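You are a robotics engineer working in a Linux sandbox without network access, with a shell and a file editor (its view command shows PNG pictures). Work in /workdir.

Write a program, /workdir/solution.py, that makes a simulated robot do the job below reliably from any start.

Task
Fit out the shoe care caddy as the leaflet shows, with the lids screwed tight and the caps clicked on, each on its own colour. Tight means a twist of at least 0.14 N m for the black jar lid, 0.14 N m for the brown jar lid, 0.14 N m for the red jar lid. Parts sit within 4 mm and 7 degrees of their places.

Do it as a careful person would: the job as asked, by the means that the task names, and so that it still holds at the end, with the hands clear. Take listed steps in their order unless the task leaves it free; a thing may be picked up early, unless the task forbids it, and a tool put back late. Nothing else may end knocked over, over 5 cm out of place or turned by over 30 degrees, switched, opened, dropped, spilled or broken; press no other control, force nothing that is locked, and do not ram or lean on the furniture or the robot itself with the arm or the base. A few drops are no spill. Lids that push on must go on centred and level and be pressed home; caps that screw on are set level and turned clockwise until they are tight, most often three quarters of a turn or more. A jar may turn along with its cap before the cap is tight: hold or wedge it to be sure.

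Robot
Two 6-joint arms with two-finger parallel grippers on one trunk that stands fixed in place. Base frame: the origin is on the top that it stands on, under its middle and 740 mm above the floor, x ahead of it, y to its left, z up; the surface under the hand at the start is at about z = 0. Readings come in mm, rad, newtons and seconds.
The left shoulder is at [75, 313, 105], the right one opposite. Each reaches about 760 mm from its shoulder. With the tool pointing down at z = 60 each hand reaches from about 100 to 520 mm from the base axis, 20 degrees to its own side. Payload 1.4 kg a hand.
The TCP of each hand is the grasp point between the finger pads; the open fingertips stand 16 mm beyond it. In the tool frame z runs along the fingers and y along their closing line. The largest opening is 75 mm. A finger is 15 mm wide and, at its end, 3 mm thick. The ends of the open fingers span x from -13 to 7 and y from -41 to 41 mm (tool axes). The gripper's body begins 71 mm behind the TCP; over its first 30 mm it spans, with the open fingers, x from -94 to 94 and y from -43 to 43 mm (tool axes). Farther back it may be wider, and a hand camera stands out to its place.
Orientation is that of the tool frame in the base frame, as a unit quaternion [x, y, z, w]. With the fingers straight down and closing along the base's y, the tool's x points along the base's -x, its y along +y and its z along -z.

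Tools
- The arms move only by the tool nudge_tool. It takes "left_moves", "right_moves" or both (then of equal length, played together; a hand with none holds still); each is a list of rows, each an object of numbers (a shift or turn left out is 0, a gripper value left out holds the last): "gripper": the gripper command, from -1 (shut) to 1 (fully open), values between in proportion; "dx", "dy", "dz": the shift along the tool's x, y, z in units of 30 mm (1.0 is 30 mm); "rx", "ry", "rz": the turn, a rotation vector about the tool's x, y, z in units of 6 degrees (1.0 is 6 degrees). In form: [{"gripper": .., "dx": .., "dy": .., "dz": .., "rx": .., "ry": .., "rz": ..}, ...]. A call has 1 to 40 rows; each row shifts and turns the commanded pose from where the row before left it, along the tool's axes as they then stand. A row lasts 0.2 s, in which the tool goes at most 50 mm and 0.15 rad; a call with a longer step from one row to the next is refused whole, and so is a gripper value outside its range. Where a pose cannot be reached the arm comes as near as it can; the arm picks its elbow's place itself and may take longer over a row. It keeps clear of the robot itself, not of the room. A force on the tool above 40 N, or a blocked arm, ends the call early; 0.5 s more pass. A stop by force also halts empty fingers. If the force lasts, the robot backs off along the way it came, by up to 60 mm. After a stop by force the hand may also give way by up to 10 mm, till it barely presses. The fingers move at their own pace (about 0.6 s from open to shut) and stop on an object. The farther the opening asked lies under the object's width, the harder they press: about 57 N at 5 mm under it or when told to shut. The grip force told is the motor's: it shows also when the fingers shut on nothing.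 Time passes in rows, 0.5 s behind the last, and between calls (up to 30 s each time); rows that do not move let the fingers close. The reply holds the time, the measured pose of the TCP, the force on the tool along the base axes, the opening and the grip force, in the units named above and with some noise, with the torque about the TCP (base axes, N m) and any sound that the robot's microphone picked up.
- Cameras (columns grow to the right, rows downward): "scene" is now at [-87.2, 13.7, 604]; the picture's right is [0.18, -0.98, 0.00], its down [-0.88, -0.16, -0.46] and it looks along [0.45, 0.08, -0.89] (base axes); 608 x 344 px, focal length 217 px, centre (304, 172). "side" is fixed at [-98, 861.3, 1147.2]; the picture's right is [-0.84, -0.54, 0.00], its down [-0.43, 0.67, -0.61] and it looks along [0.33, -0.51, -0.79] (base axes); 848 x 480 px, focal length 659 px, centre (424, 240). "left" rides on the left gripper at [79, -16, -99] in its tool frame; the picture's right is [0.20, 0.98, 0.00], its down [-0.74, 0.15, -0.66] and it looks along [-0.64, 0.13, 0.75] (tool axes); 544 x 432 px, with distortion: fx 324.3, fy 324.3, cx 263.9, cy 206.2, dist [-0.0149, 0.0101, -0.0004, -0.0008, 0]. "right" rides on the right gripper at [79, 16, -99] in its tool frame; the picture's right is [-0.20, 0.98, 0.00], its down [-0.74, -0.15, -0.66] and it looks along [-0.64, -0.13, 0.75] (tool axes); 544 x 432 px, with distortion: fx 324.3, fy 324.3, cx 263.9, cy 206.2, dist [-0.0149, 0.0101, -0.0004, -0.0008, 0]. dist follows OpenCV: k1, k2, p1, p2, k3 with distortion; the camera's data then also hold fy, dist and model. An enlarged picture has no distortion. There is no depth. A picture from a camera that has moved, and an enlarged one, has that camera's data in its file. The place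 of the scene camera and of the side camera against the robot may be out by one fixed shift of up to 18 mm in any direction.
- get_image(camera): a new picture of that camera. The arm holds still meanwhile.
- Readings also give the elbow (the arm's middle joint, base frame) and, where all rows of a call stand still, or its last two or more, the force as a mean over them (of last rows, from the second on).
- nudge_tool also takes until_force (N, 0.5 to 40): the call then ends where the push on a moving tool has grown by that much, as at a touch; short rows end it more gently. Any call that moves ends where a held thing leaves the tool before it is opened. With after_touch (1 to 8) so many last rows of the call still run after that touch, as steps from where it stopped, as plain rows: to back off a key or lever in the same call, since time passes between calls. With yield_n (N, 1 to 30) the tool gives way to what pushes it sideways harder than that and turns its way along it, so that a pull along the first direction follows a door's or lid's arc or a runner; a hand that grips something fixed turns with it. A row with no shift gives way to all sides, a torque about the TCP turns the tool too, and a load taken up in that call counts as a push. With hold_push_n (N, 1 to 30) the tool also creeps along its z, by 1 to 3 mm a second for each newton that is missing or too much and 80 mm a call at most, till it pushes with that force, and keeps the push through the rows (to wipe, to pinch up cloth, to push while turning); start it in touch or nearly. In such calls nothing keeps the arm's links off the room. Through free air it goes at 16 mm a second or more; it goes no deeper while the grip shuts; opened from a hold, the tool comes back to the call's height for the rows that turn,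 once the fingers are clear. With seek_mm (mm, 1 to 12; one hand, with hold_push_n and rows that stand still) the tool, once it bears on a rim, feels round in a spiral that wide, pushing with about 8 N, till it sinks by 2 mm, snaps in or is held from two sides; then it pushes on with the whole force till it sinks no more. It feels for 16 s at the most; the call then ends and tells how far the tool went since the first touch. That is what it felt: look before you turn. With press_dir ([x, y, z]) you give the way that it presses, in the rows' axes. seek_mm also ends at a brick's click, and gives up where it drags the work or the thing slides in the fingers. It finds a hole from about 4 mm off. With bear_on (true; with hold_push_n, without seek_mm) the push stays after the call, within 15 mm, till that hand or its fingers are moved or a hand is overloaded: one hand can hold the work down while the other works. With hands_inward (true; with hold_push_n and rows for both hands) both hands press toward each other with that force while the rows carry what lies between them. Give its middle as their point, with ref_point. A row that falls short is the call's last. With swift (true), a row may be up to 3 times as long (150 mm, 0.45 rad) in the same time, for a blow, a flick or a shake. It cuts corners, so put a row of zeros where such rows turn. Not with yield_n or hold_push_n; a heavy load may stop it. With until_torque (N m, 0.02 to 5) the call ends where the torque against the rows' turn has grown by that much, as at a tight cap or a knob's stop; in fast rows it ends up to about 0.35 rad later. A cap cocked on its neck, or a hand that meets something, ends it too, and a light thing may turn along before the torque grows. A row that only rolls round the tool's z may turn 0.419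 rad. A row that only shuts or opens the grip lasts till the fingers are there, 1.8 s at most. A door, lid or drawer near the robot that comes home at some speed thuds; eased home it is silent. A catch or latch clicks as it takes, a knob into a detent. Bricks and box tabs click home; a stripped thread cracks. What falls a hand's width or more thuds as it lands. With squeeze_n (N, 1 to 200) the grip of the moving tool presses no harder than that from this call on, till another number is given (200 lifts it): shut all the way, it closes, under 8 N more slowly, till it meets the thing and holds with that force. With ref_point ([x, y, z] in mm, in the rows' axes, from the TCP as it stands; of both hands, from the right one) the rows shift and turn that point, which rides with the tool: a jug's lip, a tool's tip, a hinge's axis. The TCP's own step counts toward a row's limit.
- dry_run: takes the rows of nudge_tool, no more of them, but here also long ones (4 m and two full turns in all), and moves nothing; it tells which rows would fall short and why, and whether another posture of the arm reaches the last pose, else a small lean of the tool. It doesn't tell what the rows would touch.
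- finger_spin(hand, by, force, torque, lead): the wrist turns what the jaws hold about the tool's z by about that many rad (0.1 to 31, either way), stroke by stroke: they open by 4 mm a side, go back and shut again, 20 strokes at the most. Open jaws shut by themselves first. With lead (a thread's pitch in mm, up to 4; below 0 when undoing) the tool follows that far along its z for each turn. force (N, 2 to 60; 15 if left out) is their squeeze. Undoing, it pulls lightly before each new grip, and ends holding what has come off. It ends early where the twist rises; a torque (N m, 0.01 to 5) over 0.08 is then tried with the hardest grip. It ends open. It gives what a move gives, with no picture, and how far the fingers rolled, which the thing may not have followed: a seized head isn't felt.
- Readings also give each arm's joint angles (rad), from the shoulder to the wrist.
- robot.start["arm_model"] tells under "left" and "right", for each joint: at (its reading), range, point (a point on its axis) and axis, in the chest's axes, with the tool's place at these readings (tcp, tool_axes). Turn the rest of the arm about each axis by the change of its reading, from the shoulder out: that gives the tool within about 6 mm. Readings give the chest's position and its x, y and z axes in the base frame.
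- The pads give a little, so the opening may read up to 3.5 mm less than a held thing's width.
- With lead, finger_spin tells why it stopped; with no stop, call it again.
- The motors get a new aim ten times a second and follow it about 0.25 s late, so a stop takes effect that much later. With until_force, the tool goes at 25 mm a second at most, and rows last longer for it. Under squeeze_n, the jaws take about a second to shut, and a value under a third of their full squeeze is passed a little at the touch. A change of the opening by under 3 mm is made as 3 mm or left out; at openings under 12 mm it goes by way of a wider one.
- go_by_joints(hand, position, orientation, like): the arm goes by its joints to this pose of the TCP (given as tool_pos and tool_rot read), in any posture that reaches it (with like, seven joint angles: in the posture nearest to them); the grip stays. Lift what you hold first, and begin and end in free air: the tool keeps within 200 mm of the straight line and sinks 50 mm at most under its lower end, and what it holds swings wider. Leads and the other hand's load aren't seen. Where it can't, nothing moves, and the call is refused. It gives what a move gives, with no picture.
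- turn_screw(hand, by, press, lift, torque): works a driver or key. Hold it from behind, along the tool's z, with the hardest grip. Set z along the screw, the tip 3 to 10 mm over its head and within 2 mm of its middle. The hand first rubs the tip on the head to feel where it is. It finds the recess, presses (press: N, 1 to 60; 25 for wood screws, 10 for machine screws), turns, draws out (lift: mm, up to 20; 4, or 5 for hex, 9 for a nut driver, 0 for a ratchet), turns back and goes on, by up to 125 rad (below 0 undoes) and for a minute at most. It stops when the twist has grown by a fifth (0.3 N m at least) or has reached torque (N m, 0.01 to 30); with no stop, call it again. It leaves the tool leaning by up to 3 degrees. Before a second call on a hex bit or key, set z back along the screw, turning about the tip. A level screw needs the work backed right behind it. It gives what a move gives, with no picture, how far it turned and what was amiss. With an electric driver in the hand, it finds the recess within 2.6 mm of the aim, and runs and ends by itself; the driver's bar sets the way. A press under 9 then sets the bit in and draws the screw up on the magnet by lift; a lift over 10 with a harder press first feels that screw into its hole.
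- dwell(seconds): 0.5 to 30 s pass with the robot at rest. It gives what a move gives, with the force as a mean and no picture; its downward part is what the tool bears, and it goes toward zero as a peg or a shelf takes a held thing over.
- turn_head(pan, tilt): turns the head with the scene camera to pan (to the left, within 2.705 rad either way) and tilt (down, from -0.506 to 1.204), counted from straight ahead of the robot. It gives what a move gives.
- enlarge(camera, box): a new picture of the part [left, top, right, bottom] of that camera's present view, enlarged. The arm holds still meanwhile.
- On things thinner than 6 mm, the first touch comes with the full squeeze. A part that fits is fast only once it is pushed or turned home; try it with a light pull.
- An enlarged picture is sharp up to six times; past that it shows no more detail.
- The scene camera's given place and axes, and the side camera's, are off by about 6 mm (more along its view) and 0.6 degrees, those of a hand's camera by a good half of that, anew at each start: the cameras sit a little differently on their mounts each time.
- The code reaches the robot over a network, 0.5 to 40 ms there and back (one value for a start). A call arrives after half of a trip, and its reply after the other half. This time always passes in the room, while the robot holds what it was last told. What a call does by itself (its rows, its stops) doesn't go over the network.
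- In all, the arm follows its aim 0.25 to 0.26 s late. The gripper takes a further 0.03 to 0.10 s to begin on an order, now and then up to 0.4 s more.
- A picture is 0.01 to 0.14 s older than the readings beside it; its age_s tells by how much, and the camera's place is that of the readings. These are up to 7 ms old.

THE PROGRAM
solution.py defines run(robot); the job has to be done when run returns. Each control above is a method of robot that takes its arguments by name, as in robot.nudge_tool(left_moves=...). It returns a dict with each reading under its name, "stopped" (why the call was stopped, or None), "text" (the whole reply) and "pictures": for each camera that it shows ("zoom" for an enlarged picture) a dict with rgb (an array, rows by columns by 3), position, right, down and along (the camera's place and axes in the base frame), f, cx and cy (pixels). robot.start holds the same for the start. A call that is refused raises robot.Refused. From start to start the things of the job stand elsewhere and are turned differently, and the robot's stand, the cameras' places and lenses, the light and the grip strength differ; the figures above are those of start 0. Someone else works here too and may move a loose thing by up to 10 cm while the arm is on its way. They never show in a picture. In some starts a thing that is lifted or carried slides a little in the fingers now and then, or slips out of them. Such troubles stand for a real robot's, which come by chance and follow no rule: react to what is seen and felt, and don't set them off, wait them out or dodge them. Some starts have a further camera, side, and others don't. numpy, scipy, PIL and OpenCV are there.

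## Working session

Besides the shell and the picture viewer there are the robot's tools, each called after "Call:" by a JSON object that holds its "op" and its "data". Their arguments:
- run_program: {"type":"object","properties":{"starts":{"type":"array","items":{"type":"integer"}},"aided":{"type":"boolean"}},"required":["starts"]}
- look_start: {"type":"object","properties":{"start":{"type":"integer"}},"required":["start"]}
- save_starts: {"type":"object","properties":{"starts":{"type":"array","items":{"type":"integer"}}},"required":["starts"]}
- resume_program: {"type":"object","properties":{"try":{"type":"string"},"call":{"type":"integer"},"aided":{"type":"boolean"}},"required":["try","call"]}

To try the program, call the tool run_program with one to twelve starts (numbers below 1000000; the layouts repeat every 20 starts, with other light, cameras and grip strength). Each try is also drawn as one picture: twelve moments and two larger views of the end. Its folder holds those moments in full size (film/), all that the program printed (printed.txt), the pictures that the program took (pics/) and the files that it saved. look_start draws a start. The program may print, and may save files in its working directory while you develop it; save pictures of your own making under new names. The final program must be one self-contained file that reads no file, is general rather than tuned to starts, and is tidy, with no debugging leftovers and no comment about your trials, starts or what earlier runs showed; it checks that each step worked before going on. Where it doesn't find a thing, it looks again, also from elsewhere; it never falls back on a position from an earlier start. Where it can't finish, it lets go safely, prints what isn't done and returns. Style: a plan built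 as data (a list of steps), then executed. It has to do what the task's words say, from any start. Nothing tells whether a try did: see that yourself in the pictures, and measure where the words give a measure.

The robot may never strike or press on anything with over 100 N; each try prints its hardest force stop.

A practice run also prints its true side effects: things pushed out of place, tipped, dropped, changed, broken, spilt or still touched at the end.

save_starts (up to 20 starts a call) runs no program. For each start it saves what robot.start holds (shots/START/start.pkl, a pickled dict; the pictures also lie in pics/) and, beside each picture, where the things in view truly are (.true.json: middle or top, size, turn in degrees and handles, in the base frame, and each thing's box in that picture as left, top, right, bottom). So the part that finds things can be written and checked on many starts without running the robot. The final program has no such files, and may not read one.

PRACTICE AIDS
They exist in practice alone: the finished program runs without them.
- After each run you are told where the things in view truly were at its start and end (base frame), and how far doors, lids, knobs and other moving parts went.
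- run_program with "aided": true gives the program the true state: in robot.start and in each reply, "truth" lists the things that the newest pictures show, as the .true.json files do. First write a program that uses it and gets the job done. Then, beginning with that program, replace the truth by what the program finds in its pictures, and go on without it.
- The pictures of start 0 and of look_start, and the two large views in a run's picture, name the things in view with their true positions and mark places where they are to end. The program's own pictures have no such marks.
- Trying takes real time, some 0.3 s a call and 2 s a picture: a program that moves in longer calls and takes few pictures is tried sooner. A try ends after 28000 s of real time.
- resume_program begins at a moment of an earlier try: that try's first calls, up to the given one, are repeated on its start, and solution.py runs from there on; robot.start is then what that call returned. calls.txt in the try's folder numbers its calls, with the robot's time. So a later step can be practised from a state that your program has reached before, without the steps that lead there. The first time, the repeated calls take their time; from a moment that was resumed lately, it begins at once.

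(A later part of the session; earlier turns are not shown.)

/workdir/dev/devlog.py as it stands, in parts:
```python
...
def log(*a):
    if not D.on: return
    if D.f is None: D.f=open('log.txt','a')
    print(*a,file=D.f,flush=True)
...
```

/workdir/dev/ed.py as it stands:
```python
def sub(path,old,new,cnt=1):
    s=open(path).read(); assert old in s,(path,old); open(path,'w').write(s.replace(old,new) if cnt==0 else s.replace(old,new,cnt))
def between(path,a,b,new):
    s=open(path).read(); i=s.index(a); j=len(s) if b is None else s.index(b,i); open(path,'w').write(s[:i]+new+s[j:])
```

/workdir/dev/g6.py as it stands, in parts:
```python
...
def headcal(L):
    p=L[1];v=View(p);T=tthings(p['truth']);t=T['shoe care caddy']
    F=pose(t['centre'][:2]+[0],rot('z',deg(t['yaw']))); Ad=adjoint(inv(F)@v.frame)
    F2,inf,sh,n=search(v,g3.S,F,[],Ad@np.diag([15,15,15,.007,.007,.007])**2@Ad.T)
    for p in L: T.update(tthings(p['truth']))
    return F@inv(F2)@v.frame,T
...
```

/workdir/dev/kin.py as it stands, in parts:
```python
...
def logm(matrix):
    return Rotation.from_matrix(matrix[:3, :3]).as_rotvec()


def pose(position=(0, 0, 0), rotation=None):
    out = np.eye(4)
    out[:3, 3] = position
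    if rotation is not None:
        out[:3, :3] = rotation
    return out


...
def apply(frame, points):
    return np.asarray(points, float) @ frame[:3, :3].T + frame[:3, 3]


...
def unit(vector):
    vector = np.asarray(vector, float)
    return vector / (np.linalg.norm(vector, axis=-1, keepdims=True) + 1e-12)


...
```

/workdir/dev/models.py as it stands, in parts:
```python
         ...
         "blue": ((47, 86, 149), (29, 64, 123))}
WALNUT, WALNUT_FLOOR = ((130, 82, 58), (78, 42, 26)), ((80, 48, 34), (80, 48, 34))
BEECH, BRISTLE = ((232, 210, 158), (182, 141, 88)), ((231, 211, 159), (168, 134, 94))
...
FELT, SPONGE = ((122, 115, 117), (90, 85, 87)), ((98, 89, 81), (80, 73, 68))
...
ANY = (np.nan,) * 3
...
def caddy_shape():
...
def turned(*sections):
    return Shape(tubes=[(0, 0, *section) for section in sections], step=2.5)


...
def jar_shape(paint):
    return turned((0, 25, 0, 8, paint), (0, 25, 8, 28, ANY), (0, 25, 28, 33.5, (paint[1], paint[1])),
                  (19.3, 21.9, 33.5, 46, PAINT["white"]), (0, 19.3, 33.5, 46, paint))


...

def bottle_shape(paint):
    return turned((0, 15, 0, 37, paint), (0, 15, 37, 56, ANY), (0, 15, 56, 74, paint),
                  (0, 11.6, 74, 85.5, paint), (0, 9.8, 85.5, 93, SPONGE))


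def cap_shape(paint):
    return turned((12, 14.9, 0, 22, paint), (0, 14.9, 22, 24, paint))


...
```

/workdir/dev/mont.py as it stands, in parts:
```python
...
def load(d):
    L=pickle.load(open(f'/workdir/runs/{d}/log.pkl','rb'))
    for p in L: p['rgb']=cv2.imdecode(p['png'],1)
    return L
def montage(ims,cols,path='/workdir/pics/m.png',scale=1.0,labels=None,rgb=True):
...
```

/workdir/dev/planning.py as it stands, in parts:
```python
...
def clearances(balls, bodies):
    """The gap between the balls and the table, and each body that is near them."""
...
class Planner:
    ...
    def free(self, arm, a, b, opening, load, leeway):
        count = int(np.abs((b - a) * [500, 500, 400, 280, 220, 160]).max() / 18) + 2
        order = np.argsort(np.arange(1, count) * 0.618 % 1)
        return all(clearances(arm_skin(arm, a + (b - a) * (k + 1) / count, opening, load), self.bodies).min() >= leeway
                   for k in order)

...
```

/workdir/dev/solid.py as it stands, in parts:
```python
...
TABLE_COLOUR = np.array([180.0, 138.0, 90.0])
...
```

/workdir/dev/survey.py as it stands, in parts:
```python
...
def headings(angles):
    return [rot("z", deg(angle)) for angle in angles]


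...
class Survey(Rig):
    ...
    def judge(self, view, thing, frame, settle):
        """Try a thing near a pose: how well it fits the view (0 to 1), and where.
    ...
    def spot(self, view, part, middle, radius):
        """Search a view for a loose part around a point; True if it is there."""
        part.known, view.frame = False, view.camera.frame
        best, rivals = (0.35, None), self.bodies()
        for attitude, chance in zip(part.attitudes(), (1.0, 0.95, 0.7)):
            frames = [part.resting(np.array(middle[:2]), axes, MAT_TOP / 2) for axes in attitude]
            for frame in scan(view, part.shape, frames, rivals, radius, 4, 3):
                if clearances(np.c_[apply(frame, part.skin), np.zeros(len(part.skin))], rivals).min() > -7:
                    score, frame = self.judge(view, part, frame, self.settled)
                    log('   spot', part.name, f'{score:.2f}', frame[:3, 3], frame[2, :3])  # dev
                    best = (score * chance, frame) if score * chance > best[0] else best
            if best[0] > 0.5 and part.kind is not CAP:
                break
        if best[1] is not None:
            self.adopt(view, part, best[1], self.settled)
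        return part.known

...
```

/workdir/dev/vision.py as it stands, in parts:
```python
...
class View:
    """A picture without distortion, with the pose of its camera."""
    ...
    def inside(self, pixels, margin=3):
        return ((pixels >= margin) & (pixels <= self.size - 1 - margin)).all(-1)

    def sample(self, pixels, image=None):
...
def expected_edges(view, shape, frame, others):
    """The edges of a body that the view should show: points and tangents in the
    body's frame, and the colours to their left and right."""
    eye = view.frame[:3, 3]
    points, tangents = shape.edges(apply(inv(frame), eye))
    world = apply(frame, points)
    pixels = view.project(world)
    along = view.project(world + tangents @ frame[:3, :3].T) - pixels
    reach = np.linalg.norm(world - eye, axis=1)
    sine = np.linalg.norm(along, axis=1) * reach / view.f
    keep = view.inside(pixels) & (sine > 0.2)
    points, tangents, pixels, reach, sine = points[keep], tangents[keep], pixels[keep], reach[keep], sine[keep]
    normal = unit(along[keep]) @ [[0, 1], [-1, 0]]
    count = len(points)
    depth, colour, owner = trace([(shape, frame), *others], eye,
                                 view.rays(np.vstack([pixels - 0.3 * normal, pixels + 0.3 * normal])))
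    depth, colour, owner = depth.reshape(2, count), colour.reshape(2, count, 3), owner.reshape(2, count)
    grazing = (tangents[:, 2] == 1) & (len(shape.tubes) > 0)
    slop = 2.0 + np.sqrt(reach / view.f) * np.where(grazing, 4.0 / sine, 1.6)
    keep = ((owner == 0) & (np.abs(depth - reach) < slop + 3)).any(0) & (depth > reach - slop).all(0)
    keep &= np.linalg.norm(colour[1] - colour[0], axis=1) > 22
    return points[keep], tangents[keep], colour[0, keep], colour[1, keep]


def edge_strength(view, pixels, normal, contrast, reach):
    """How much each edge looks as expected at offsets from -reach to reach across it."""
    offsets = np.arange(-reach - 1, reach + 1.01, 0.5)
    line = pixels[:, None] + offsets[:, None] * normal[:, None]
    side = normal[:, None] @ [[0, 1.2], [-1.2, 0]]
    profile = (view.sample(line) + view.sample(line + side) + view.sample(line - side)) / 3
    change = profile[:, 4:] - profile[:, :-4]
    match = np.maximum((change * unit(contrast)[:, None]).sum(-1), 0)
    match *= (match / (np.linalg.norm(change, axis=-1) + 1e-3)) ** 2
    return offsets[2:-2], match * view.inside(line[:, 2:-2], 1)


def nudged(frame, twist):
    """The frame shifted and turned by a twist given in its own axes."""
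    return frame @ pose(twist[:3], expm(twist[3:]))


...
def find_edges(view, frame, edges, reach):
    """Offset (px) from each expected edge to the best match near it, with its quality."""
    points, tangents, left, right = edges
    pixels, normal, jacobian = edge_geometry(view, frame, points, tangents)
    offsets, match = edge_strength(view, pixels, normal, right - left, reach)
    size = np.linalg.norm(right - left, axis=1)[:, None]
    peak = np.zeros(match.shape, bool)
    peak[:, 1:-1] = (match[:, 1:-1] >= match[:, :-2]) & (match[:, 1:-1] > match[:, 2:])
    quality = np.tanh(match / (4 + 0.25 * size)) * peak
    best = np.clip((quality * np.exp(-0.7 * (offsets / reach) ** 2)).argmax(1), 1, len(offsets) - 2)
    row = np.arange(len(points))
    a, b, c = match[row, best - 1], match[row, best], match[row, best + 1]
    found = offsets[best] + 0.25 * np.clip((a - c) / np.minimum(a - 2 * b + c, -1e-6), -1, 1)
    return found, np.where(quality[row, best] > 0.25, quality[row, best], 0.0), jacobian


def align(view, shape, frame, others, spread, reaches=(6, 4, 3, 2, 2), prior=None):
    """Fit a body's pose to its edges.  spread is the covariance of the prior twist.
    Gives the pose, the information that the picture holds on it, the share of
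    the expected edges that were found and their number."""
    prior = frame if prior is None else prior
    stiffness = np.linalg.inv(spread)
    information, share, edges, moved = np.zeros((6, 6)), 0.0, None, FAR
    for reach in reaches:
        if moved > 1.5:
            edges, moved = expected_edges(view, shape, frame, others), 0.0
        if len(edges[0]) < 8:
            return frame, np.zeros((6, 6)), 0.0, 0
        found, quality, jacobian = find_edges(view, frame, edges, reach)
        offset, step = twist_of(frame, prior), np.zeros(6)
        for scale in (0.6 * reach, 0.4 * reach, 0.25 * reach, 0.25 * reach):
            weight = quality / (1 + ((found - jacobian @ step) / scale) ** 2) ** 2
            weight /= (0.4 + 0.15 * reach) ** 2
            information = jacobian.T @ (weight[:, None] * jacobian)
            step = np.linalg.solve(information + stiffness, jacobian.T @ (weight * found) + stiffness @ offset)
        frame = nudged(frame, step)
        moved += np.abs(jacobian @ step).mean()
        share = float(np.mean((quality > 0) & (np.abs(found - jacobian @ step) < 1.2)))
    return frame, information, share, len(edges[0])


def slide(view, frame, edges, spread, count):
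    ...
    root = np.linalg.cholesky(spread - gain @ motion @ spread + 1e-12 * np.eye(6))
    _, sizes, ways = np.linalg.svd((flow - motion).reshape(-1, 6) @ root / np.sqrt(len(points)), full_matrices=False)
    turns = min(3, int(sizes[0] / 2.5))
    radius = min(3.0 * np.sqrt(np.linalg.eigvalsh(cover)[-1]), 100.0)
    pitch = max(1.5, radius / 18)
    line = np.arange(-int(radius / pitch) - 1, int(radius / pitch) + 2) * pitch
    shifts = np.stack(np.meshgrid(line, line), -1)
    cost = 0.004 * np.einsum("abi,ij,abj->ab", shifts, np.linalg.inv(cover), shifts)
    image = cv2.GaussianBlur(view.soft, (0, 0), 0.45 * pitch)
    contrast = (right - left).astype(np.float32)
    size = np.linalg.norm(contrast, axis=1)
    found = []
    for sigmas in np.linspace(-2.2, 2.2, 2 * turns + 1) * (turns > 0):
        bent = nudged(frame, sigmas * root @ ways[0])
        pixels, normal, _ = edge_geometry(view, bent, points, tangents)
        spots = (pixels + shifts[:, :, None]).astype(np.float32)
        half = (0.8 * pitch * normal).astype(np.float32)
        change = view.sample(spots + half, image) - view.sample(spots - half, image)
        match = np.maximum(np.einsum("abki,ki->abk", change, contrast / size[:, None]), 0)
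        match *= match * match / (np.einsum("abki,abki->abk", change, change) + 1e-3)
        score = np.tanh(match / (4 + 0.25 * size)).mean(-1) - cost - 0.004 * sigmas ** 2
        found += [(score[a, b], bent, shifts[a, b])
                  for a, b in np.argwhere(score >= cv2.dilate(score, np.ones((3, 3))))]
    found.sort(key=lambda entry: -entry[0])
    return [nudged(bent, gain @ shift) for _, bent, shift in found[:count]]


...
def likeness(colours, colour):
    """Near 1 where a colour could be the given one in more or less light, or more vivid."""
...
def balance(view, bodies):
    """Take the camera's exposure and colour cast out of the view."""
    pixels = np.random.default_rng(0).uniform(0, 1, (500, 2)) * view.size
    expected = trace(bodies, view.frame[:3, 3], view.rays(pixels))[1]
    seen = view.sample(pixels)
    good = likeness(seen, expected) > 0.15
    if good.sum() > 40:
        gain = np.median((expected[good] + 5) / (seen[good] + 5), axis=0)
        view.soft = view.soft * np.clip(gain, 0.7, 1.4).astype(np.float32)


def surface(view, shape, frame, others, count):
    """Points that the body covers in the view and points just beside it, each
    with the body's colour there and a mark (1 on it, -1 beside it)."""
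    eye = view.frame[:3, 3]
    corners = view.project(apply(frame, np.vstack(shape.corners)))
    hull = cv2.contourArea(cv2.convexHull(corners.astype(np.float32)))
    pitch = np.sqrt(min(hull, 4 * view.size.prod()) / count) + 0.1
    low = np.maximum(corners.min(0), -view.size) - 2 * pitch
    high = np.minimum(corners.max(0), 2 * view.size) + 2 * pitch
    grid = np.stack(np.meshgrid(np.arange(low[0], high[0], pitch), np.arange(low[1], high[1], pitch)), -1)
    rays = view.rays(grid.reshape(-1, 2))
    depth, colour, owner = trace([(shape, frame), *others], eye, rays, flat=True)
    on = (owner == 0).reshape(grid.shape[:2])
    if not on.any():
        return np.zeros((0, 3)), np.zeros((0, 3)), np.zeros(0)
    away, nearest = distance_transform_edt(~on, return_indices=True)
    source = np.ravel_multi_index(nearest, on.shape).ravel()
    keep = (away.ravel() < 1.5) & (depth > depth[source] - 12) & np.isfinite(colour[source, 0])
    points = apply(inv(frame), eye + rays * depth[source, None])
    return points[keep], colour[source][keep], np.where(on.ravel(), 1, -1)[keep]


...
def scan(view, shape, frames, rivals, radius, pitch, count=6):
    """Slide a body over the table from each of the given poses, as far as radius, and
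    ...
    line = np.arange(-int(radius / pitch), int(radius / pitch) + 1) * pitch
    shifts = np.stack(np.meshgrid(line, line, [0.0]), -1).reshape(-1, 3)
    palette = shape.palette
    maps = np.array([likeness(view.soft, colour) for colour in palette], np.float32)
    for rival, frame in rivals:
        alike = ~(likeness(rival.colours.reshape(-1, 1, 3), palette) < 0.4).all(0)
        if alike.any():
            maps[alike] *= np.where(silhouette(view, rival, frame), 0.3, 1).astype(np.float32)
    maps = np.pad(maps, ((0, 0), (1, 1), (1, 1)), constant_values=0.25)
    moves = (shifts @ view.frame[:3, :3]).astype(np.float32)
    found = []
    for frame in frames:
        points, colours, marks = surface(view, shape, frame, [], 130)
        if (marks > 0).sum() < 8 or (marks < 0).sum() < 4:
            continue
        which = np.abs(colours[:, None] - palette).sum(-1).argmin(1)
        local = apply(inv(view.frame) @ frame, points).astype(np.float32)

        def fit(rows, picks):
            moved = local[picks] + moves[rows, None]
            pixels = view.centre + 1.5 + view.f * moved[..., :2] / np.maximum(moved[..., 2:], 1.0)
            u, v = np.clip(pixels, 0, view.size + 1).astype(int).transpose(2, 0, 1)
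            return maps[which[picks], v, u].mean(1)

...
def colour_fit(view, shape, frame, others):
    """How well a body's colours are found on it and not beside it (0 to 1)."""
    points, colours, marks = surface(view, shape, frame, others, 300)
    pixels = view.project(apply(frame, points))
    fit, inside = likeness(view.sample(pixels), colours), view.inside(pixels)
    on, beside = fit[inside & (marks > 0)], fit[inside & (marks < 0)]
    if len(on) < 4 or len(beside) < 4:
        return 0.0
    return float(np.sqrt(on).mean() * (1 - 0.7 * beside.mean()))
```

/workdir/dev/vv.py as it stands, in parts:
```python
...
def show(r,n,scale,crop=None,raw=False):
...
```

View /workdir/pics/m.png

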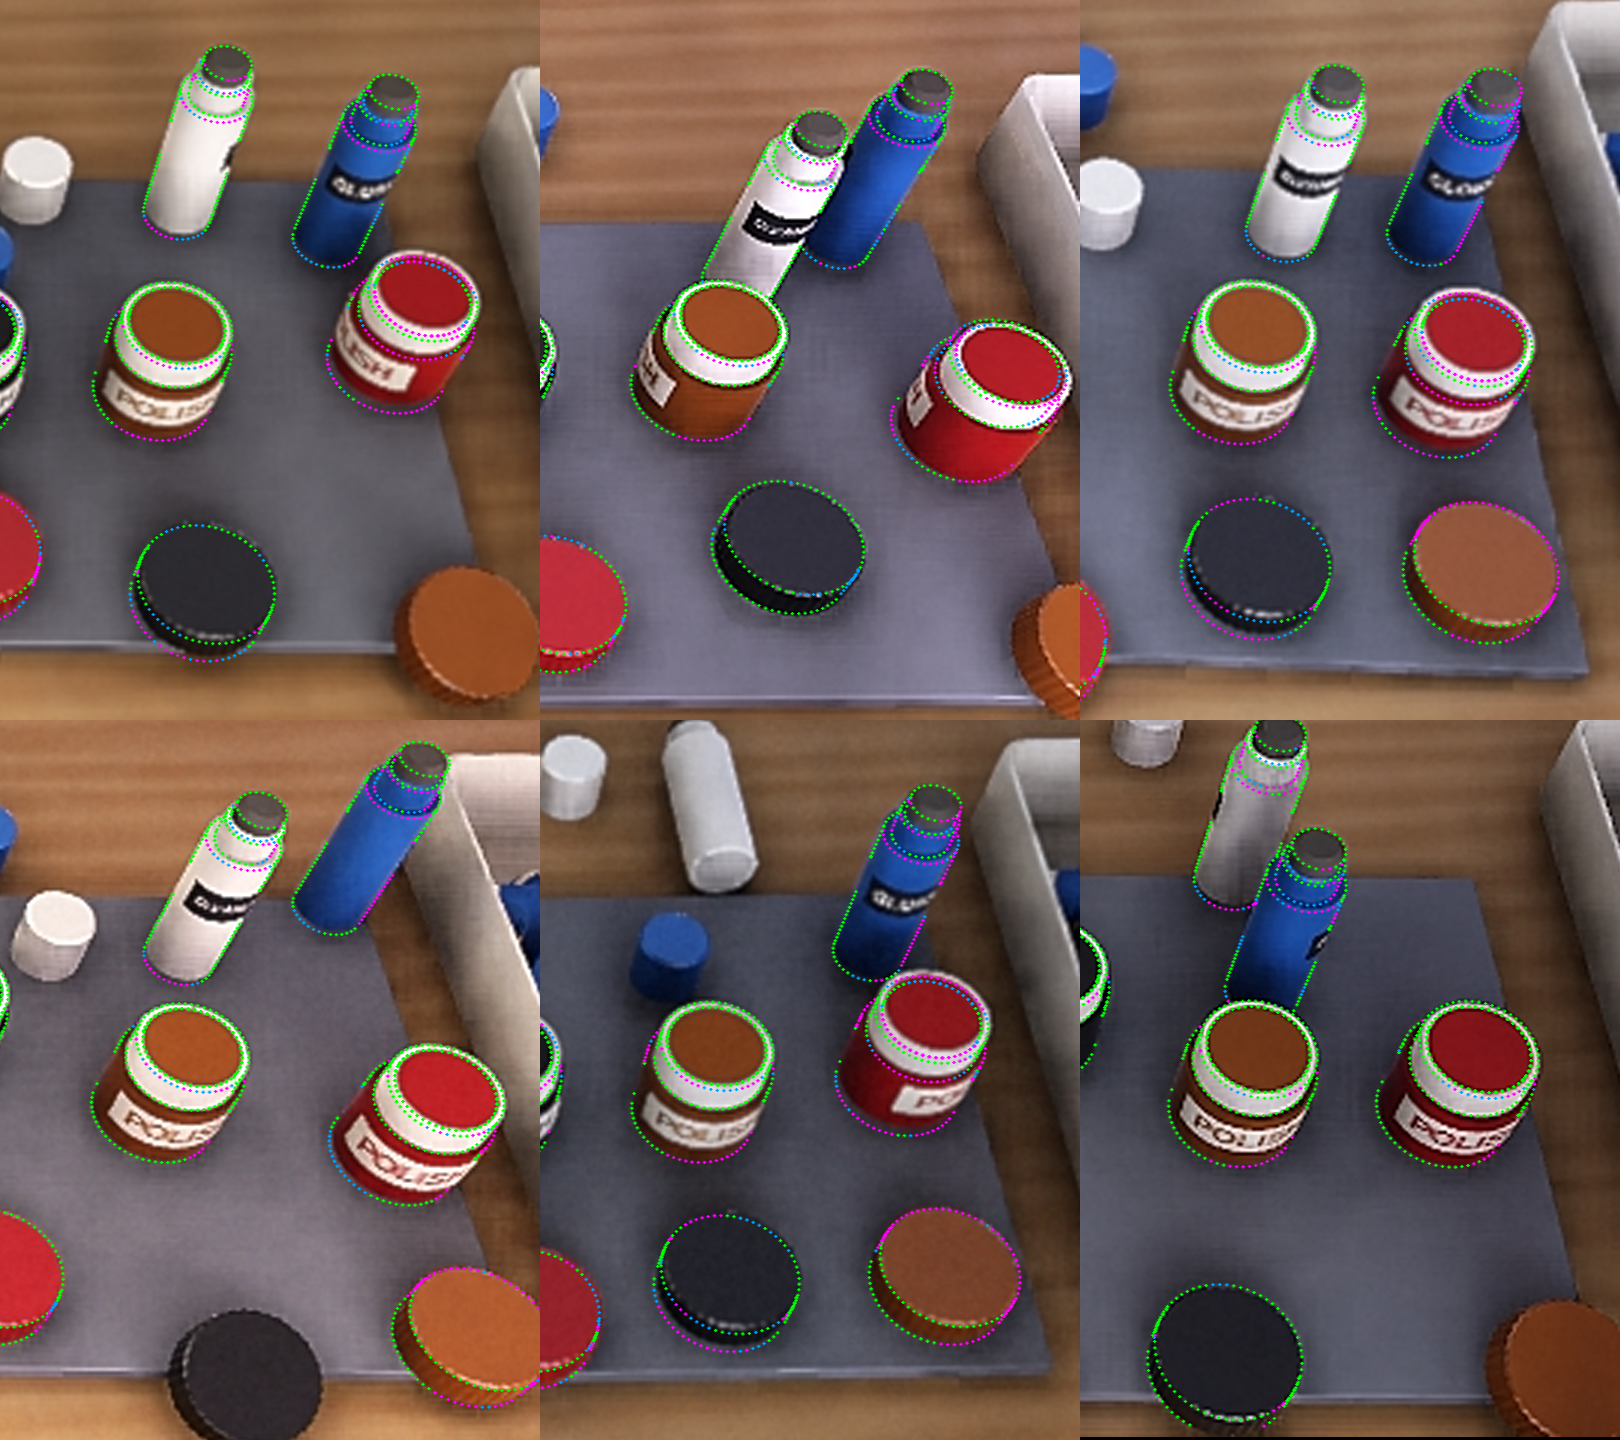

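```bash
cd /workdir/dev; cp vision.py vision_v1.txt; python - <<'EOF'
from ed import *
between('vision.py','def edge_strength','def nudged','''def tone(colours):
    """Colours on a scale in which a change of hue counts more than one of light."""
    logs = np.log(colours + 25.0)
    return (logs - 0.5 * logs.mean(-1, keepdims=True)).astype(np.float32)


def agreement(change, expected):
    """Near 1 where a change of tone runs as expected, 0 where it doesn't."""
    along = np.maximum(np.einsum("...i,...i->...", change, unit(expected).astype(np.float32)), 0)
    return along ** 3 / (np.einsum("...i,...i->...", change, change) + 1e-8) ** 1.5


def edge_strength(view, pixels, normal, left, right, reach):
    """How much each edge looks as expected at offsets from -reach to reach across it,
    in grey levels and as a quality from 0 to 1."""
    offsets = np.arange(-reach - 1, reach + 1.01, 0.5)
    line = pixels[:, None] + offsets[:, None] * normal[:, None]
    side = normal[:, None] @ [[0, 1.2], [-1.2, 0]]
    profile = (view.sample(line) + view.sample(line + side) + view.sample(line - side)) / 3
    tones, expected = tone(profile), tone(right) - tone(left)
    change = tones[:, 4:] - tones[:, :-4]
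    gate = agreement(change, expected[:, None]) * view.inside(line[:, 2:-2], 1)
    quality = np.tanh(gate * np.linalg.norm(change, axis=-1) / faintest(expected)[:, None])
    return offsets[2:-2], np.linalg.norm(profile[:, 4:] - profile[:, :-4], axis=-1) * gate, quality


def faintest(expected):
    """The change of tone at which an edge begins to count fully."""
    return 0.025 + 0.22 * np.linalg.norm(expected, axis=-1)


''')
sub('vision.py','''    offsets, match = edge_strength(view, pixels, normal, right - left, reach)
    size = np.linalg.norm(right - left, axis=1)[:, None]
''','''    offsets, match, quality = edge_strength(view, pixels, normal, left, right, reach)
''')
sub('vision.py','''    quality = np.tanh(match / (4 + 0.25 * size)) * peak
''','''    quality = quality * peak
''')
sub('vision.py','''    image = cv2.GaussianBlur(view.soft, (0, 0), 0.45 * pitch)
    contrast = (right - left).astype(np.float32)
    size = np.linalg.norm(contrast, axis=1)
''','''    image, expected = tone(cv2.GaussianBlur(view.soft, (0, 0), 0.45 * pitch)), tone(right) - tone(left)
''')
between('vision.py','        match = np.maximum(np.einsum("abki','        found += [(score[a, b]','''        match = agreement(change, expected) * np.sqrt(np.einsum("abki,abki->abk", change, change))
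        score = np.tanh(match / faintest(expected)).mean(-1) - cost - 0.004 * sigmas ** 2
''')
between('vision.py','    offsets, match = edge_strength(view, pixels, normal, right - left, reach)\n    match = np.tanh','    stiffness = np.linalg.inv(spread)\n    cover = np.linalg.inv(stiffness + jac','''    offsets, _, match = edge_strength(view, pixels, normal, left, right, reach)
    match = match.astype(np.float32)
''')
sub('vision.py','''    keep &= np.linalg.norm(colour[1] - colour[0], axis=1) > 22
''','''    keep &= np.linalg.norm(tone(colour[1]) - tone(colour[0]), axis=1) > 0.11
''')
between('models.py','def bottle_shape','def cap_shape','''def bottle_shape(paint):
    paint = (paint[1], paint[1])
    return turned((0, 15, 1.2, 37, paint), (0, 15, 37, 56, ANY), (0, 15, 56, 73, paint),
                  (0, 11.6, 73, 85.5, paint), (0, 9.8, 85.5, 93, SPONGE), (0, 12, 0, 1.2, ANY))


''')
sub('models.py','turned((0, 25, 0, 8, paint),','turned((0, 22, 0, 1.2, ANY), (0, 25, 1.2, 8, paint),')
EOF
export OMP_NUM_THREADS=1; cat > t4.py <<'EOF'
import glob,collections
for f in sorted(glob.glob('/workdir/runs/m*_/log.txt')):
    S=collections.defaultdict(list)
    for l in open(f):
        if l.startswith('   spot'):
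            w=l.split(); p=[float(x) for x in l.split('[')[1].split(']')[0].split()]; S[w[1]+' '+w[2]].append((float(w[3]),p))
    o=[]
    for n,v in S.items():
        v.sort(key=lambda e:-e[0]); far=[s for s,p in v if abs(p[0]-v[0][1][0])+abs(p[1]-v[0][1][1])>60]
        o.append(f'{n[:3]}{n.split()[1][0]} {v[0][0]:.2f}/{max(far,default=0):.2f}')
    print(f[-11:-9],' '.join(o))
EOF
(python mock.py "[0,1,2,3,4]" > /tmp/a.txt 2>&1 &  python mock.py "[5,7,8,9,10]" >/tmp/b.txt 2>&1; wait); cat /tmp/a.txt /tmp/b.txt; python t4.py;  grep -h "furn.*\(caddy\)" ../runs/m*_/log.txt | sed 's/array([^)]*)//g'| cut -c1-250
```

```text
0 32s 10 []
1 34s 10 []
2 41s 12 ['brown lid [ 4. -7. -4.]']
3 38s 11 []
4 34s 11 []
5 40s 11 ['blue bottle [ 7. -6. -4.]']
7 38s 10 ['blue bottle [ 5. -5. -6.]']
8 24s 10 ['red jar [ 6. -2. -2.]', 'brown lid [ 5. -4. -3.]', 'blue bottle [ 6. -2. -3.]']
9 34s 10 ['white bottle [-44.  16.  43.]']
10 31s 11 []
m0 blaj 0.60/0.00 broj 0.65/0.18 redj 0.68/0.22 whib 0.60/0.07 blub 0.63/0.00 blal 0.62/0.00 brol 0.56/0.01 redl 0.82/0.00 whic 0.66/0.05 bluc 0.59/0.00
10 blaj 0.73/0.21 broj 0.77/0.47 redj 0.76/0.24 whib 0.57/0.17 blub 0.57/0.08 blal 0.66/0.04 brol 0.51/0.00 redl 0.83/0.00 whic 0.79/0.05 bluc 0.79/0.00
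m1 blaj 0.70/0.11 broj 0.74/0.18 redj 0.75/0.24 whib 0.62/0.13 blub 0.50/0.09 blal 0.66/0.00 brol 0.73/0.01 redl 0.88/0.00 whic 0.81/0.00 bluc 0.71/0.00
m2 blaj 0.73/0.09 broj 0.73/0.13 redj 0.74/0.19 whib 0.67/0.00 blub 0.64/0.05 blal 0.64/0.00 brol 0.45/0.05 redl 0.87/0.00 whic 0.40/0.23 bluc 0.75/0.00
m3 blaj 0.69/0.00 broj 0.67/0.00 redj 0.69/0.25 whib 0.66/0.07 blub 0.39/0.25 blal 0.55/0.00 brol 0.48/0.00 redl 0.78/0.00 whic 0.69/0.15 bluc 0.70/0.00
m4 blaj 0.67/0.00 broj 0.67/0.20 redj 0.66/0.32 whib 0.59/0.20 blub 0.45/0.25 blal 0.61/0.00 brol 0.56/0.13 redl 0.78/0.00 whic 0.61/0.23 bluc 0.69/0.00
m5 blaj 0.63/0.29 broj 0.73/0.24 redj 0.67/0.19 whib 0.65/0.09 blub 0.53/0.06 blal 0.60/0.00 brol 0.78/0.00 redl 0.82/0.00 whic 0.65/0.08 bluc 0.78/0.00
m7 blaj 0.74/0.00 broj 0.73/0.12 redj 0.71/0.18 whib 0.65/0.04 blub 0.63/0.00 blal 0.75/0.00 brol 0.43/0.11 redl 0.87/0.00 whic 0.70/0.39 bluc 0.73/0.00
m8 blaj 0.69/0.00 broj 0.76/0.17 redj 0.77/0.22 whib 0.69/0.32 blub 0.58/0.13 blal 0.65/0.00 brol 0.63/0.00 redl 0.89/0.00 whic 0.76/0.09 bluc 0.79/0.00
m9 blaj 0.64/0.00 broj 0.66/0.11 redj 0.66/0.18 whib 0.50/0.18 blub 0.49/0.29 blal 0.56/0.00 brol 0.70/0.03 redl 0.85/0.00 whic 0.62/0.24 bluc 0.67/0.00
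furnishing caddy [(0.3, ), (0.3, ), (0.14, ), (0.2, ), (0.2, ), (0.13, )]
furnishing caddy [(0.48, ), (0.1, ), (0.48, ), (0.25, ), (0.12, ), (0.25, )]
furnishing caddy [(0.25, ), (0.11, ), (0.13, ), (0.49, ), (0.11, ), (0.49, )]
furnishing caddy [(0.54, ), (0.54, ), (0.54, ), (0.28, ), (0.28, ), (0.28, )]
furnishing caddy [(0.2, ), (0.2, ), (0.2, ), (0.31, ), (0.31, ), (0.31, )]
furnishing caddy [(0.19, ), (0.2, ), (0.2, ), (0.3, ), (0.3, ), (0.3, )]
furnishing caddy [(0.13, ), (0.1, ), (0.13, ), (0.11, ), (0.13, ), (0.12, )]
furnishing caddy [(0.47, ), (0.47, ), (0.47, ), (0.24, ), (0.24, ), (0.11, )]
furnishing caddy [(0.21, ), (0.21, ), (0.21, ), (0.31, ), (0.31, ), (0.31, )]
furnishing caddy [(0.33, ), (0.33, ), (0.22, ), (0.22, ), (0.22, ), (0.33, )]
furnishing caddy [(0.22, ), (0.22, ), (0.34, ), (0.34, ), (0.34, ), (0.23, )]
```

```bash
cd /workdir/dev; grep  "caddy" ../runs/m5_/log.txt | sed 's/array//g'| cut -c1-200 | head -32; grep "spot white bottle" ../runs/m9_/log.txt; python - <<'EOF'
from vv import *
montage([show('m5_',3,1.3,raw=True),show('m5_',4,1.3),show('m5_',5,1.3),show('m0_',4,1.3)],2)
EOF
```

```text
   fit v4 caddy: share 0.25 n 1998 blur 12.5 d [ 7.56 24.52 -1.72] [ 0.37 -0.22  5.02] chi 2.0
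   fit v4 caddy: share 0.18 n 2069 blur 13.5 d [ 25.65 -10.16   2.85] [-0.04  0.22 -0.86] chi 2.1
   fit v4 caddy: share 0.25 n 2035 blur 12.6 d [21.65 29.35 -2.51] [ 0.6  -0.46 -4.93] chi 2.6
   fit v4 caddy: share 0.24 n 2093 blur 12.5 d [ -8.64 -32.48   1.26] [-0.44  0.7   7.56] chi 2.9
   fit v4 caddy: share 0.23 n 2152 blur 13.5 d [-24.79   8.94  11.71] [ 0.29 -0.39  9.45] chi 3.3
   fit v4 caddy: share 0.24 n 2090 blur 12.6 d [-23.91 -36.68   0.2 ] [-0.31  0.8  -2.47] chi 2.9
furnishing caddy [(0.13, ([294.,  53.])), (0.1, ([200.,  81.])), (0.13, ([294.,  53.])), (0.11, ([295.,  60.])), (0.13, ([199.,  80.])), (0.12, ([295.,  60.]))]
   fit v5 caddy: share 0.76 n 2021 blur 12.9 d [-18.42   5.32  -5.27] [ 0.26 -0.16 -2.56] chi 1.7
   fit v5 caddy: share 0.76 n 2021 blur 12.9 d [ 0.01 -0.01 -5.25] [ 0.26 -0.18 -0.01] chi 0.8
   fit v5 caddy: share 0.76 n 2015 blur 13.1 d [38.13  3.45 -5.23] [ 0.26 -0.23 -2.59] chi 2.5
   fit v5 caddy: share 0.76 n 2022 blur 12.9 d [-0.01  0.   -5.24] [ 0.26 -0.18  0.02] chi 0.8
   fit v5 caddy: share 0.77 n 2100 blur 13.4 d [14.72 37.17 -5.25] [ 0.31 -0.17 17.41] chi 5.0
   fit v5 caddy: share 0.76 n 2022 blur 12.9 d [-0.01 -0.02 -5.24] [ 0.26 -0.18  0.02] chi 0.8
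   fit v5 caddy: share 0.42 n 2092 blur 12.9 d [18.47 -5.18 -5.28] [-0.23  0.13 -2.52] chi 1.6
   fit v5 caddy: share 0.41 n 2091 blur 12.9 d [-0.01  0.03 -5.23] [-0.23  0.16 -0.01] chi 0.8
   fit v5 caddy: share 0.40 n 2083 blur 13.1 d [-38.11  -3.21  -5.12] [-0.24  0.23 -2.54] chi 2.5
   fit v5 caddy: share 0.41 n 2099 blur 12.9 d [ 0.03 -0.08 -5.22] [-0.24  0.16  0.02] chi 0.8
   fit v5 caddy: share 0.25 n 1648 blur 13.4 d [-19.81 -29.97 -11.76] [-1.53  0.05 11.67] chi 4.5
furnishing caddy [(0.47, ([236.,  99.])), (0.47, ([236.,  99.])), (0.47, ([236.,  99.])), (0.24, ([236.,  99.])), (0.24, ([236.,  99.])), (0.11, ([228.,  95.]))]
   fit v5 caddy: share 0.76 n 2020 blur 12.9 d [-0.    0.   -5.24] [ 0.26 -0.18 -0.  ] chi 0.8
   spot white bottle 0.10 [ 496.28 -224.93    0.05] [-0. -0.  1.]
   spot white bottle 0.50 [ 487.63 -224.21   10.49] [ 0.04 -0.37  0.93]
   spot white bottle 0.18 [ 541.79 -159.63    0.  ] [0. 0. 1.]
```

View /workdir/pics/m.png

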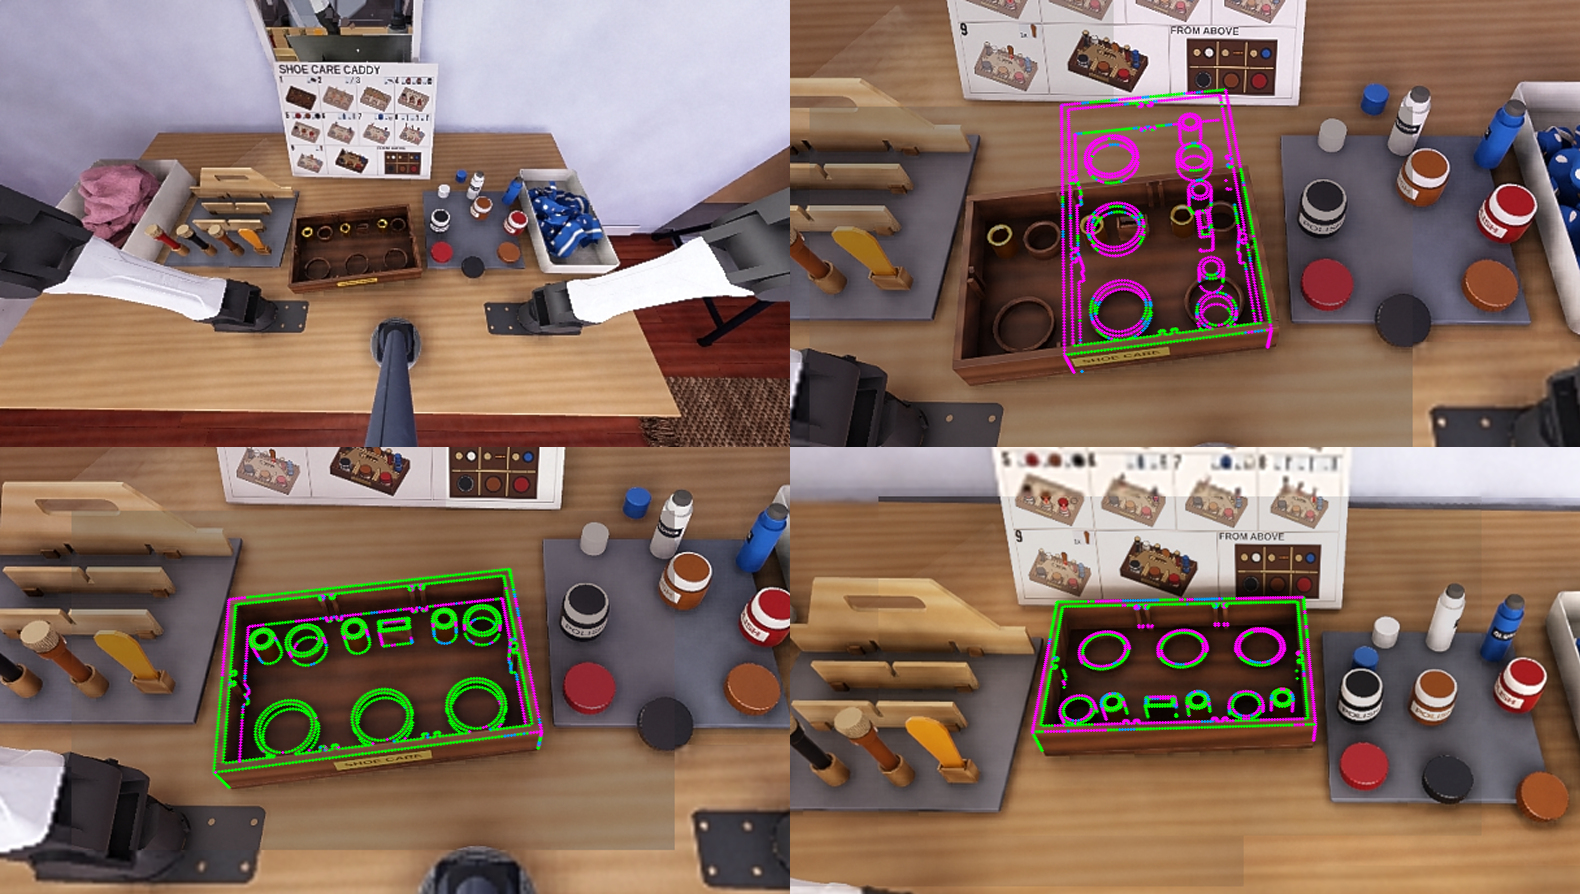

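```bash
cd /workdir/dev; sed -i 's/((80, 48, 34), (80, 48, 34))/((80, 46, 31), (80, 46, 31))/' models.py; cat > t5.py <<'EOF'
from vv import *
import g6
ims=[]
for st in [0,1,2,3,4,5,7,8,9,10]:
    L=load(f'005_start{st}'); cam,T=g6.headcal(L); t=T['shoe care caddy']
    v=View(L[0],cam); raw=v.soft.mean((0,1)); balance(v,[]); S=caddy_shape()
    fr=scan(v,S,[pose([310,60,0],r) for r in headings(range(0,180,10))],[],220,8,3)
    print(st,v.soft.mean((0,1))/raw,t['centre'][:2],t['yaw'],[(f[:2,3].tolist(),round(np.degrees(logm(f)[2]))) for f in fr])
    if st in(5,0): ims+=[np.dstack([likeness(v.soft,c) for c in (WALNUT[0],WALNUT[1],WALNUT_FLOOR[0])])[60:260,150:450]*255]
montage([i.astype(np.uint8) for i in ims],2,scale=2.5)
EOF
OMP_NUM_THREADS=1 python t5.py
```

```text
0 [1.03 1.07 1.05] [399.0, 109.0] 93.0 [([398.0, 172.0], 0), ([382.0, 148.0], 100), ([406.0, 100.0], 50)]
1 [1.02 1.08 1.01] [251.0, 55.0] 170.0 [([198.0, 60.0], 40), ([206.0, 108.0], 0), ([262.0, 100.0], 170)]
2 [0.93 0.95 0.85] [279.0, 7.0] 29.0 [([222.0, -12.0], 40), ([254.0, -52.0], 0), ([246.0, 36.0], 40)]
3 [1.11 1.06 0.95] [259.0, 124.0] 173.0 [([318.0, 180.0], 0), ([262.0, 172.0], 0), ([302.0, 100.0], 10)]
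4 [0.98 1.03 0.96] [281.0, 137.0] 176.0 [([342.0, 180.0], 0), ([286.0, 180.0], 0), ([326.0, 172.0], 170)]
5 [1.05 1.07 0.96] [225.0, 103.0] -82.0 [([270.0, 20.0], 10), ([246.0, 60.0], 90), ([278.0, 28.0], 0)]
7 [0.85 0.87 0.83] [272.0, 1.0] -152.0 [([246.0, 44.0], 30), ([198.0, 4.0], 40), ([238.0, 28.0], 40)]
8 [1.22 1.3  1.21] [295.0, 131.0] 0.0 [([334.0, 92.0], 0), ([294.0, 92.0], 0), ([326.0, 100.0], 10)]
9 [1.18 1.19 1.08] [330.0, 59.0] -177.0 [([318.0, 92.0], 10), ([326.0, 28.0], 10), ([334.0, 20.0], 0)]
10 [1.04 1.04 0.93] [265.0, 105.0] 14.0 [([214.0, 28.0], 170), ([222.0, 36.0], 0), ([198.0, 44.0], 0)]
```

View /workdir/pics/m.png

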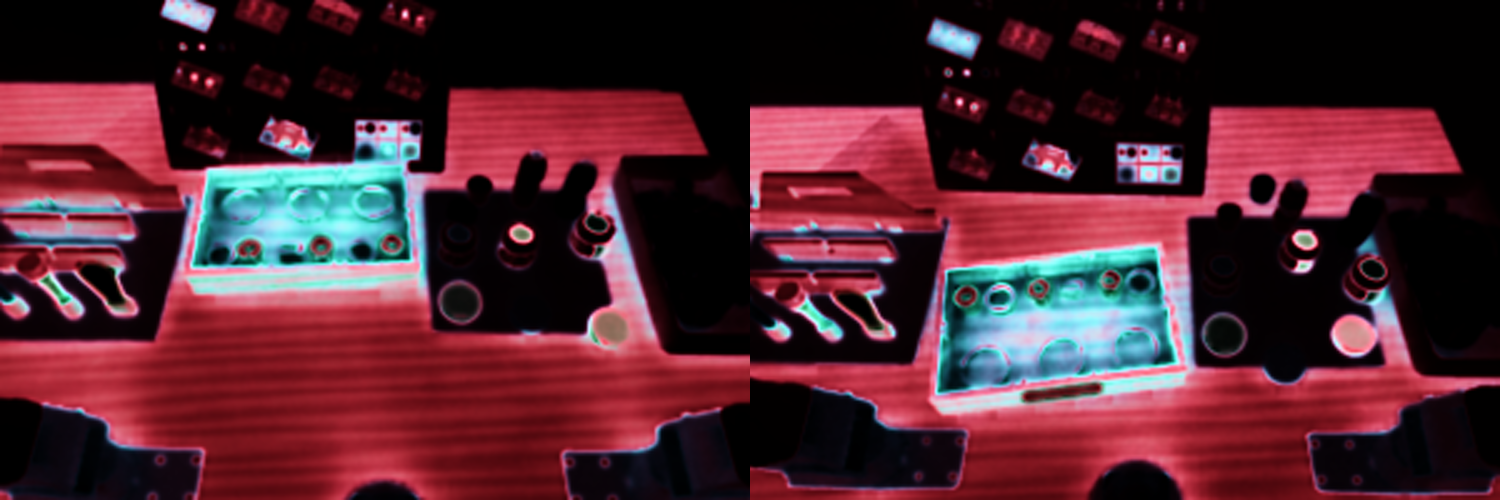

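```bash
cd /workdir/dev; python - <<'EOF'
from ed import *
sub('vision.py','''    maps = np.pad(maps, ((0, 0), (1, 1), (1, 1)), constant_values=0.25)
''','''    maps = np.pad([maps, np.maximum(maps - likeness(view.soft, TABLE_COLOUR), 0)], ((0, 0), (0, 0), (1, 1), (1, 1)),
                  constant_values=0.25)
''')
sub('vision.py','return maps[which[picks], v, u].mean(1)','return maps[(marks[picks] < 0) * 1, which[picks], v, u].mean(1)')
sub('vision.py','''    fit, inside = likeness(view.sample(pixels), colours), view.inside(pixels)
    on, beside = fit[inside & (marks > 0)], fit[inside & (marks < 0)]
''','''    seen, inside = view.sample(pixels), view.inside(pixels)
    fit = likeness(seen, colours)
    on, beside = fit[inside & (marks > 0)], np.maximum(fit - likeness(seen, TABLE_COLOUR), 0)[inside & (marks < 0)]
''')
between('vision.py','    seen = view.sample(pixels)\n    good =','def surface','''    seen, gain = view.sample(pixels), np.ones(3)
    for _ in range(2):
        good = likeness(seen * gain, expected) > 0.15
        if good.sum() > 40:
            gain = np.clip(np.median((expected[good] + 5) / (seen[good] + 5), axis=0), 0.65, 1.7)
    view.soft = view.soft * gain.astype(np.float32)


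''')
sub('survey.py','best[0] > 0.5 and part.kind is not CAP','best[0] > (0.8 if part.kind in (BOTTLE, CAP) else 0.5)')
EOF
OMP_NUM_THREADS=1 python t5.py; export OMP_NUM_THREADS=1; (python mock.py "[0,1,2,3,4]" > /tmp/a.txt 2>&1 &  python mock.py "[5,7,8,9,10]" >/tmp/b.txt 2>&1; wait); cat /tmp/a.txt /tmp/b.txt; python t4.py
```

```text
0 [1.03 1.09 1.05] [399.0, 109.0] 93.0 [([398.0, 100.0], 90), ([374.0, 116.0], 80), ([382.0, 140.0], 100)]
1 [1.04 1.1  1.04] [251.0, 55.0] 170.0 [([246.0, 52.0], 170), ([254.0, 44.0], 160), ([302.0, 44.0], 170)]
2 [0.92 0.95 0.83] [279.0, 7.0] 29.0 [([278.0, 4.0], 30), ([270.0, 12.0], 20), ([270.0, 20.0], 40)]
3 [1.09 1.04 0.92] [259.0, 124.0] 173.0 [([262.0, 116.0], 170), ([262.0, 100.0], 0), ([318.0, 100.0], 0)]
4 [1.01 1.05 0.98] [281.0, 137.0] 176.0 [([286.0, 124.0], 170), ([278.0, 132.0], 0), ([294.0, 124.0], 160)]
5 [1.07 1.08 0.94] [225.0, 103.0] -82.0 [([230.0, 76.0], 100), ([246.0, 92.0], 90), ([238.0, 28.0], 0)]
7 [0.85 0.86 0.82] [272.0, 1.0] -152.0 [([278.0, -4.0], 30), ([270.0, -12.0], 20), ([270.0, -28.0], 10)]
8 [1.25 1.34 1.21] [295.0, 131.0] 0.0 [([294.0, 132.0], 0), ([294.0, 92.0], 0), ([286.0, 132.0], 10)]
9 [1.2  1.2  1.07] [330.0, 59.0] -177.0 [([326.0, 60.0], 0), ([326.0, 60.0], 10), ([318.0, 36.0], 170)]
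10 [1.07 1.05 0.9 ] [265.0, 105.0] 14.0 [([270.0, 100.0], 20), ([270.0, 108.0], 10), ([254.0, 84.0], 0)]
0 45s 10 []
1 40s 10 []
2 50s 14 ['brown lid [ 1. -4. -7.]', 'MISSING white cap']
3 48s 11 []
4 42s 11 []
5 39s 10 ['blue bottle [ 7. -6. -4.]']
7 42s 10 ['blue bottle [ 6. -5. -6.]']
8 30s 10 ['red jar [ 6. -2. -2.]', 'brown lid [ 6. -4. -3.]', 'blue bottle [ 6. -2. -3.]']
9 32s 10 []
10 29s 11 []
m0 blaj 0.61/0.00 broj 0.65/0.20 redj 0.69/0.21 whib 0.69/0.08 blub 0.65/0.00 blal 0.64/0.00 brol 0.67/0.12 redl 0.82/0.00 whic 0.78/0.05 bluc 0.59/0.00
10 blaj 0.74/0.21 broj 0.77/0.47 redj 0.76/0.21 whib 0.66/0.19 blub 0.56/0.13 blal 0.68/0.00 brol 0.64/0.00 redl 0.78/0.00 whic 0.87/0.04 bluc 0.79/0.00
m1 blaj 0.71/0.10 broj 0.75/0.18 redj 0.75/0.23 whib 0.69/0.20 blub 0.50/0.08 blal 0.69/0.00 brol 0.75/0.02 redl 0.88/0.00 whic 0.87/0.00 bluc 0.70/0.00
m2 blaj 0.76/0.10 broj 0.74/0.14 redj 0.76/0.19 whib 0.74/0.04 blub 0.67/0.08 blal 0.66/0.00 brol 0.62/0.02 redl 0.87/0.00 whic 0.23/0.21 bluc 0.75/0.00
m3 blaj 0.71/0.00 broj 0.67/0.00 redj 0.70/0.26 whib 0.74/0.27 blub 0.43/0.26 blal 0.57/0.00 brol 0.47/0.14 redl 0.80/0.00 whic 0.75/0.22 bluc 0.70/0.00
m4 blaj 0.69/0.00 broj 0.67/0.20 redj 0.66/0.33 whib 0.68/0.21 blub 0.48/0.25 blal 0.61/0.00 brol 0.61/0.15 redl 0.77/0.00 whic 0.72/0.29 bluc 0.70/0.00
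m5 blaj 0.64/0.32 broj 0.72/0.25 redj 0.68/0.19 whib 0.74/0.09 blub 0.55/0.10 blal 0.55/0.00 brol 0.79/0.00 redl 0.82/0.00 whic 0.73/0.07 bluc 0.77/0.00
m7 blaj 0.76/0.24 broj 0.75/0.20 redj 0.74/0.18 whib 0.74/0.12 blub 0.66/0.11 blal 0.77/0.00 brol 0.51/0.30 redl 0.88/0.00 whic 0.76/0.42 bluc 0.72/0.17
m8 blaj 0.70/0.00 broj 0.76/0.19 redj 0.77/0.21 whib 0.76/0.41 blub 0.61/0.30 blal 0.66/0.00 brol 0.66/0.00 redl 0.88/0.00 whic 0.87/0.07 bluc 0.78/0.00
m9 blaj 0.64/0.00 broj 0.66/0.08 redj 0.66/0.19 whib 0.77/0.45 blub 0.51/0.10 blal 0.59/0.00 brol 0.70/0.04 redl 0.85/0.00 whic 0.79/0.07 bluc 0.67/0.00
```

```bash
cd /workdir/dev; python - <<'EOF'
from ed import *
between('survey.py','            for frame in scan(view, part.shape','            if best[0] > (0.8','''            free = [frame for frame in scan(view, part.shape, frames, rivals, radius, 4, 20)
                    if clearances(np.c_[apply(frame, part.skin), np.zeros(len(part.skin))], rivals).min() > -7]
            for frame in free[:3]:
                score, frame = self.judge(view, part, frame, self.settled)
                log('   spot', part.name, f'{score:.2f}', frame[:3, 3], frame[2, :3])  # dev
                best = (score * chance, frame) if score * chance > best[0] else best
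''')
sub('survey.py','best, rivals = (0.35, None)','best, rivals = (0.36, None)')
EOF
OMP_NUM_THREADS=1 python mock.py "[2]"; grep "spot white cap" ../runs/m2_/log.txt | head -9
```

```text
2 66s 14 ['brown lid [ 1. -4. -7.]', 'MISSING white cap']
   spot white cap 0.00 [ 532. -504.    0.] [0. 0. 1.]
   spot white cap 0.00 [ 498.8  -379.12    0.01] [ 0. -0.  1.]
   spot white cap 0.00 [540. -16.   0.] [0. 0. 1.]
   spot white cap 0.00 [ 539.59 -496.89   14.9 ] [0. 1. 0.]
   spot white cap 0.00 [ 538.39 -506.     14.9 ] [0. 1. 0.]
   spot white cap 0.00 [ 540.  -504.    14.9] [0. 1. 0.]
   spot white cap 0.00 [ 532. -504.   24.] [ 0.  0. -1.]
   spot white cap 0.00 [ 495.32 -377.03   24.  ] [ 0. -0. -1.]
   spot white cap 0.00 [544.   0.  24.] [ 0.  0. -1.]
```

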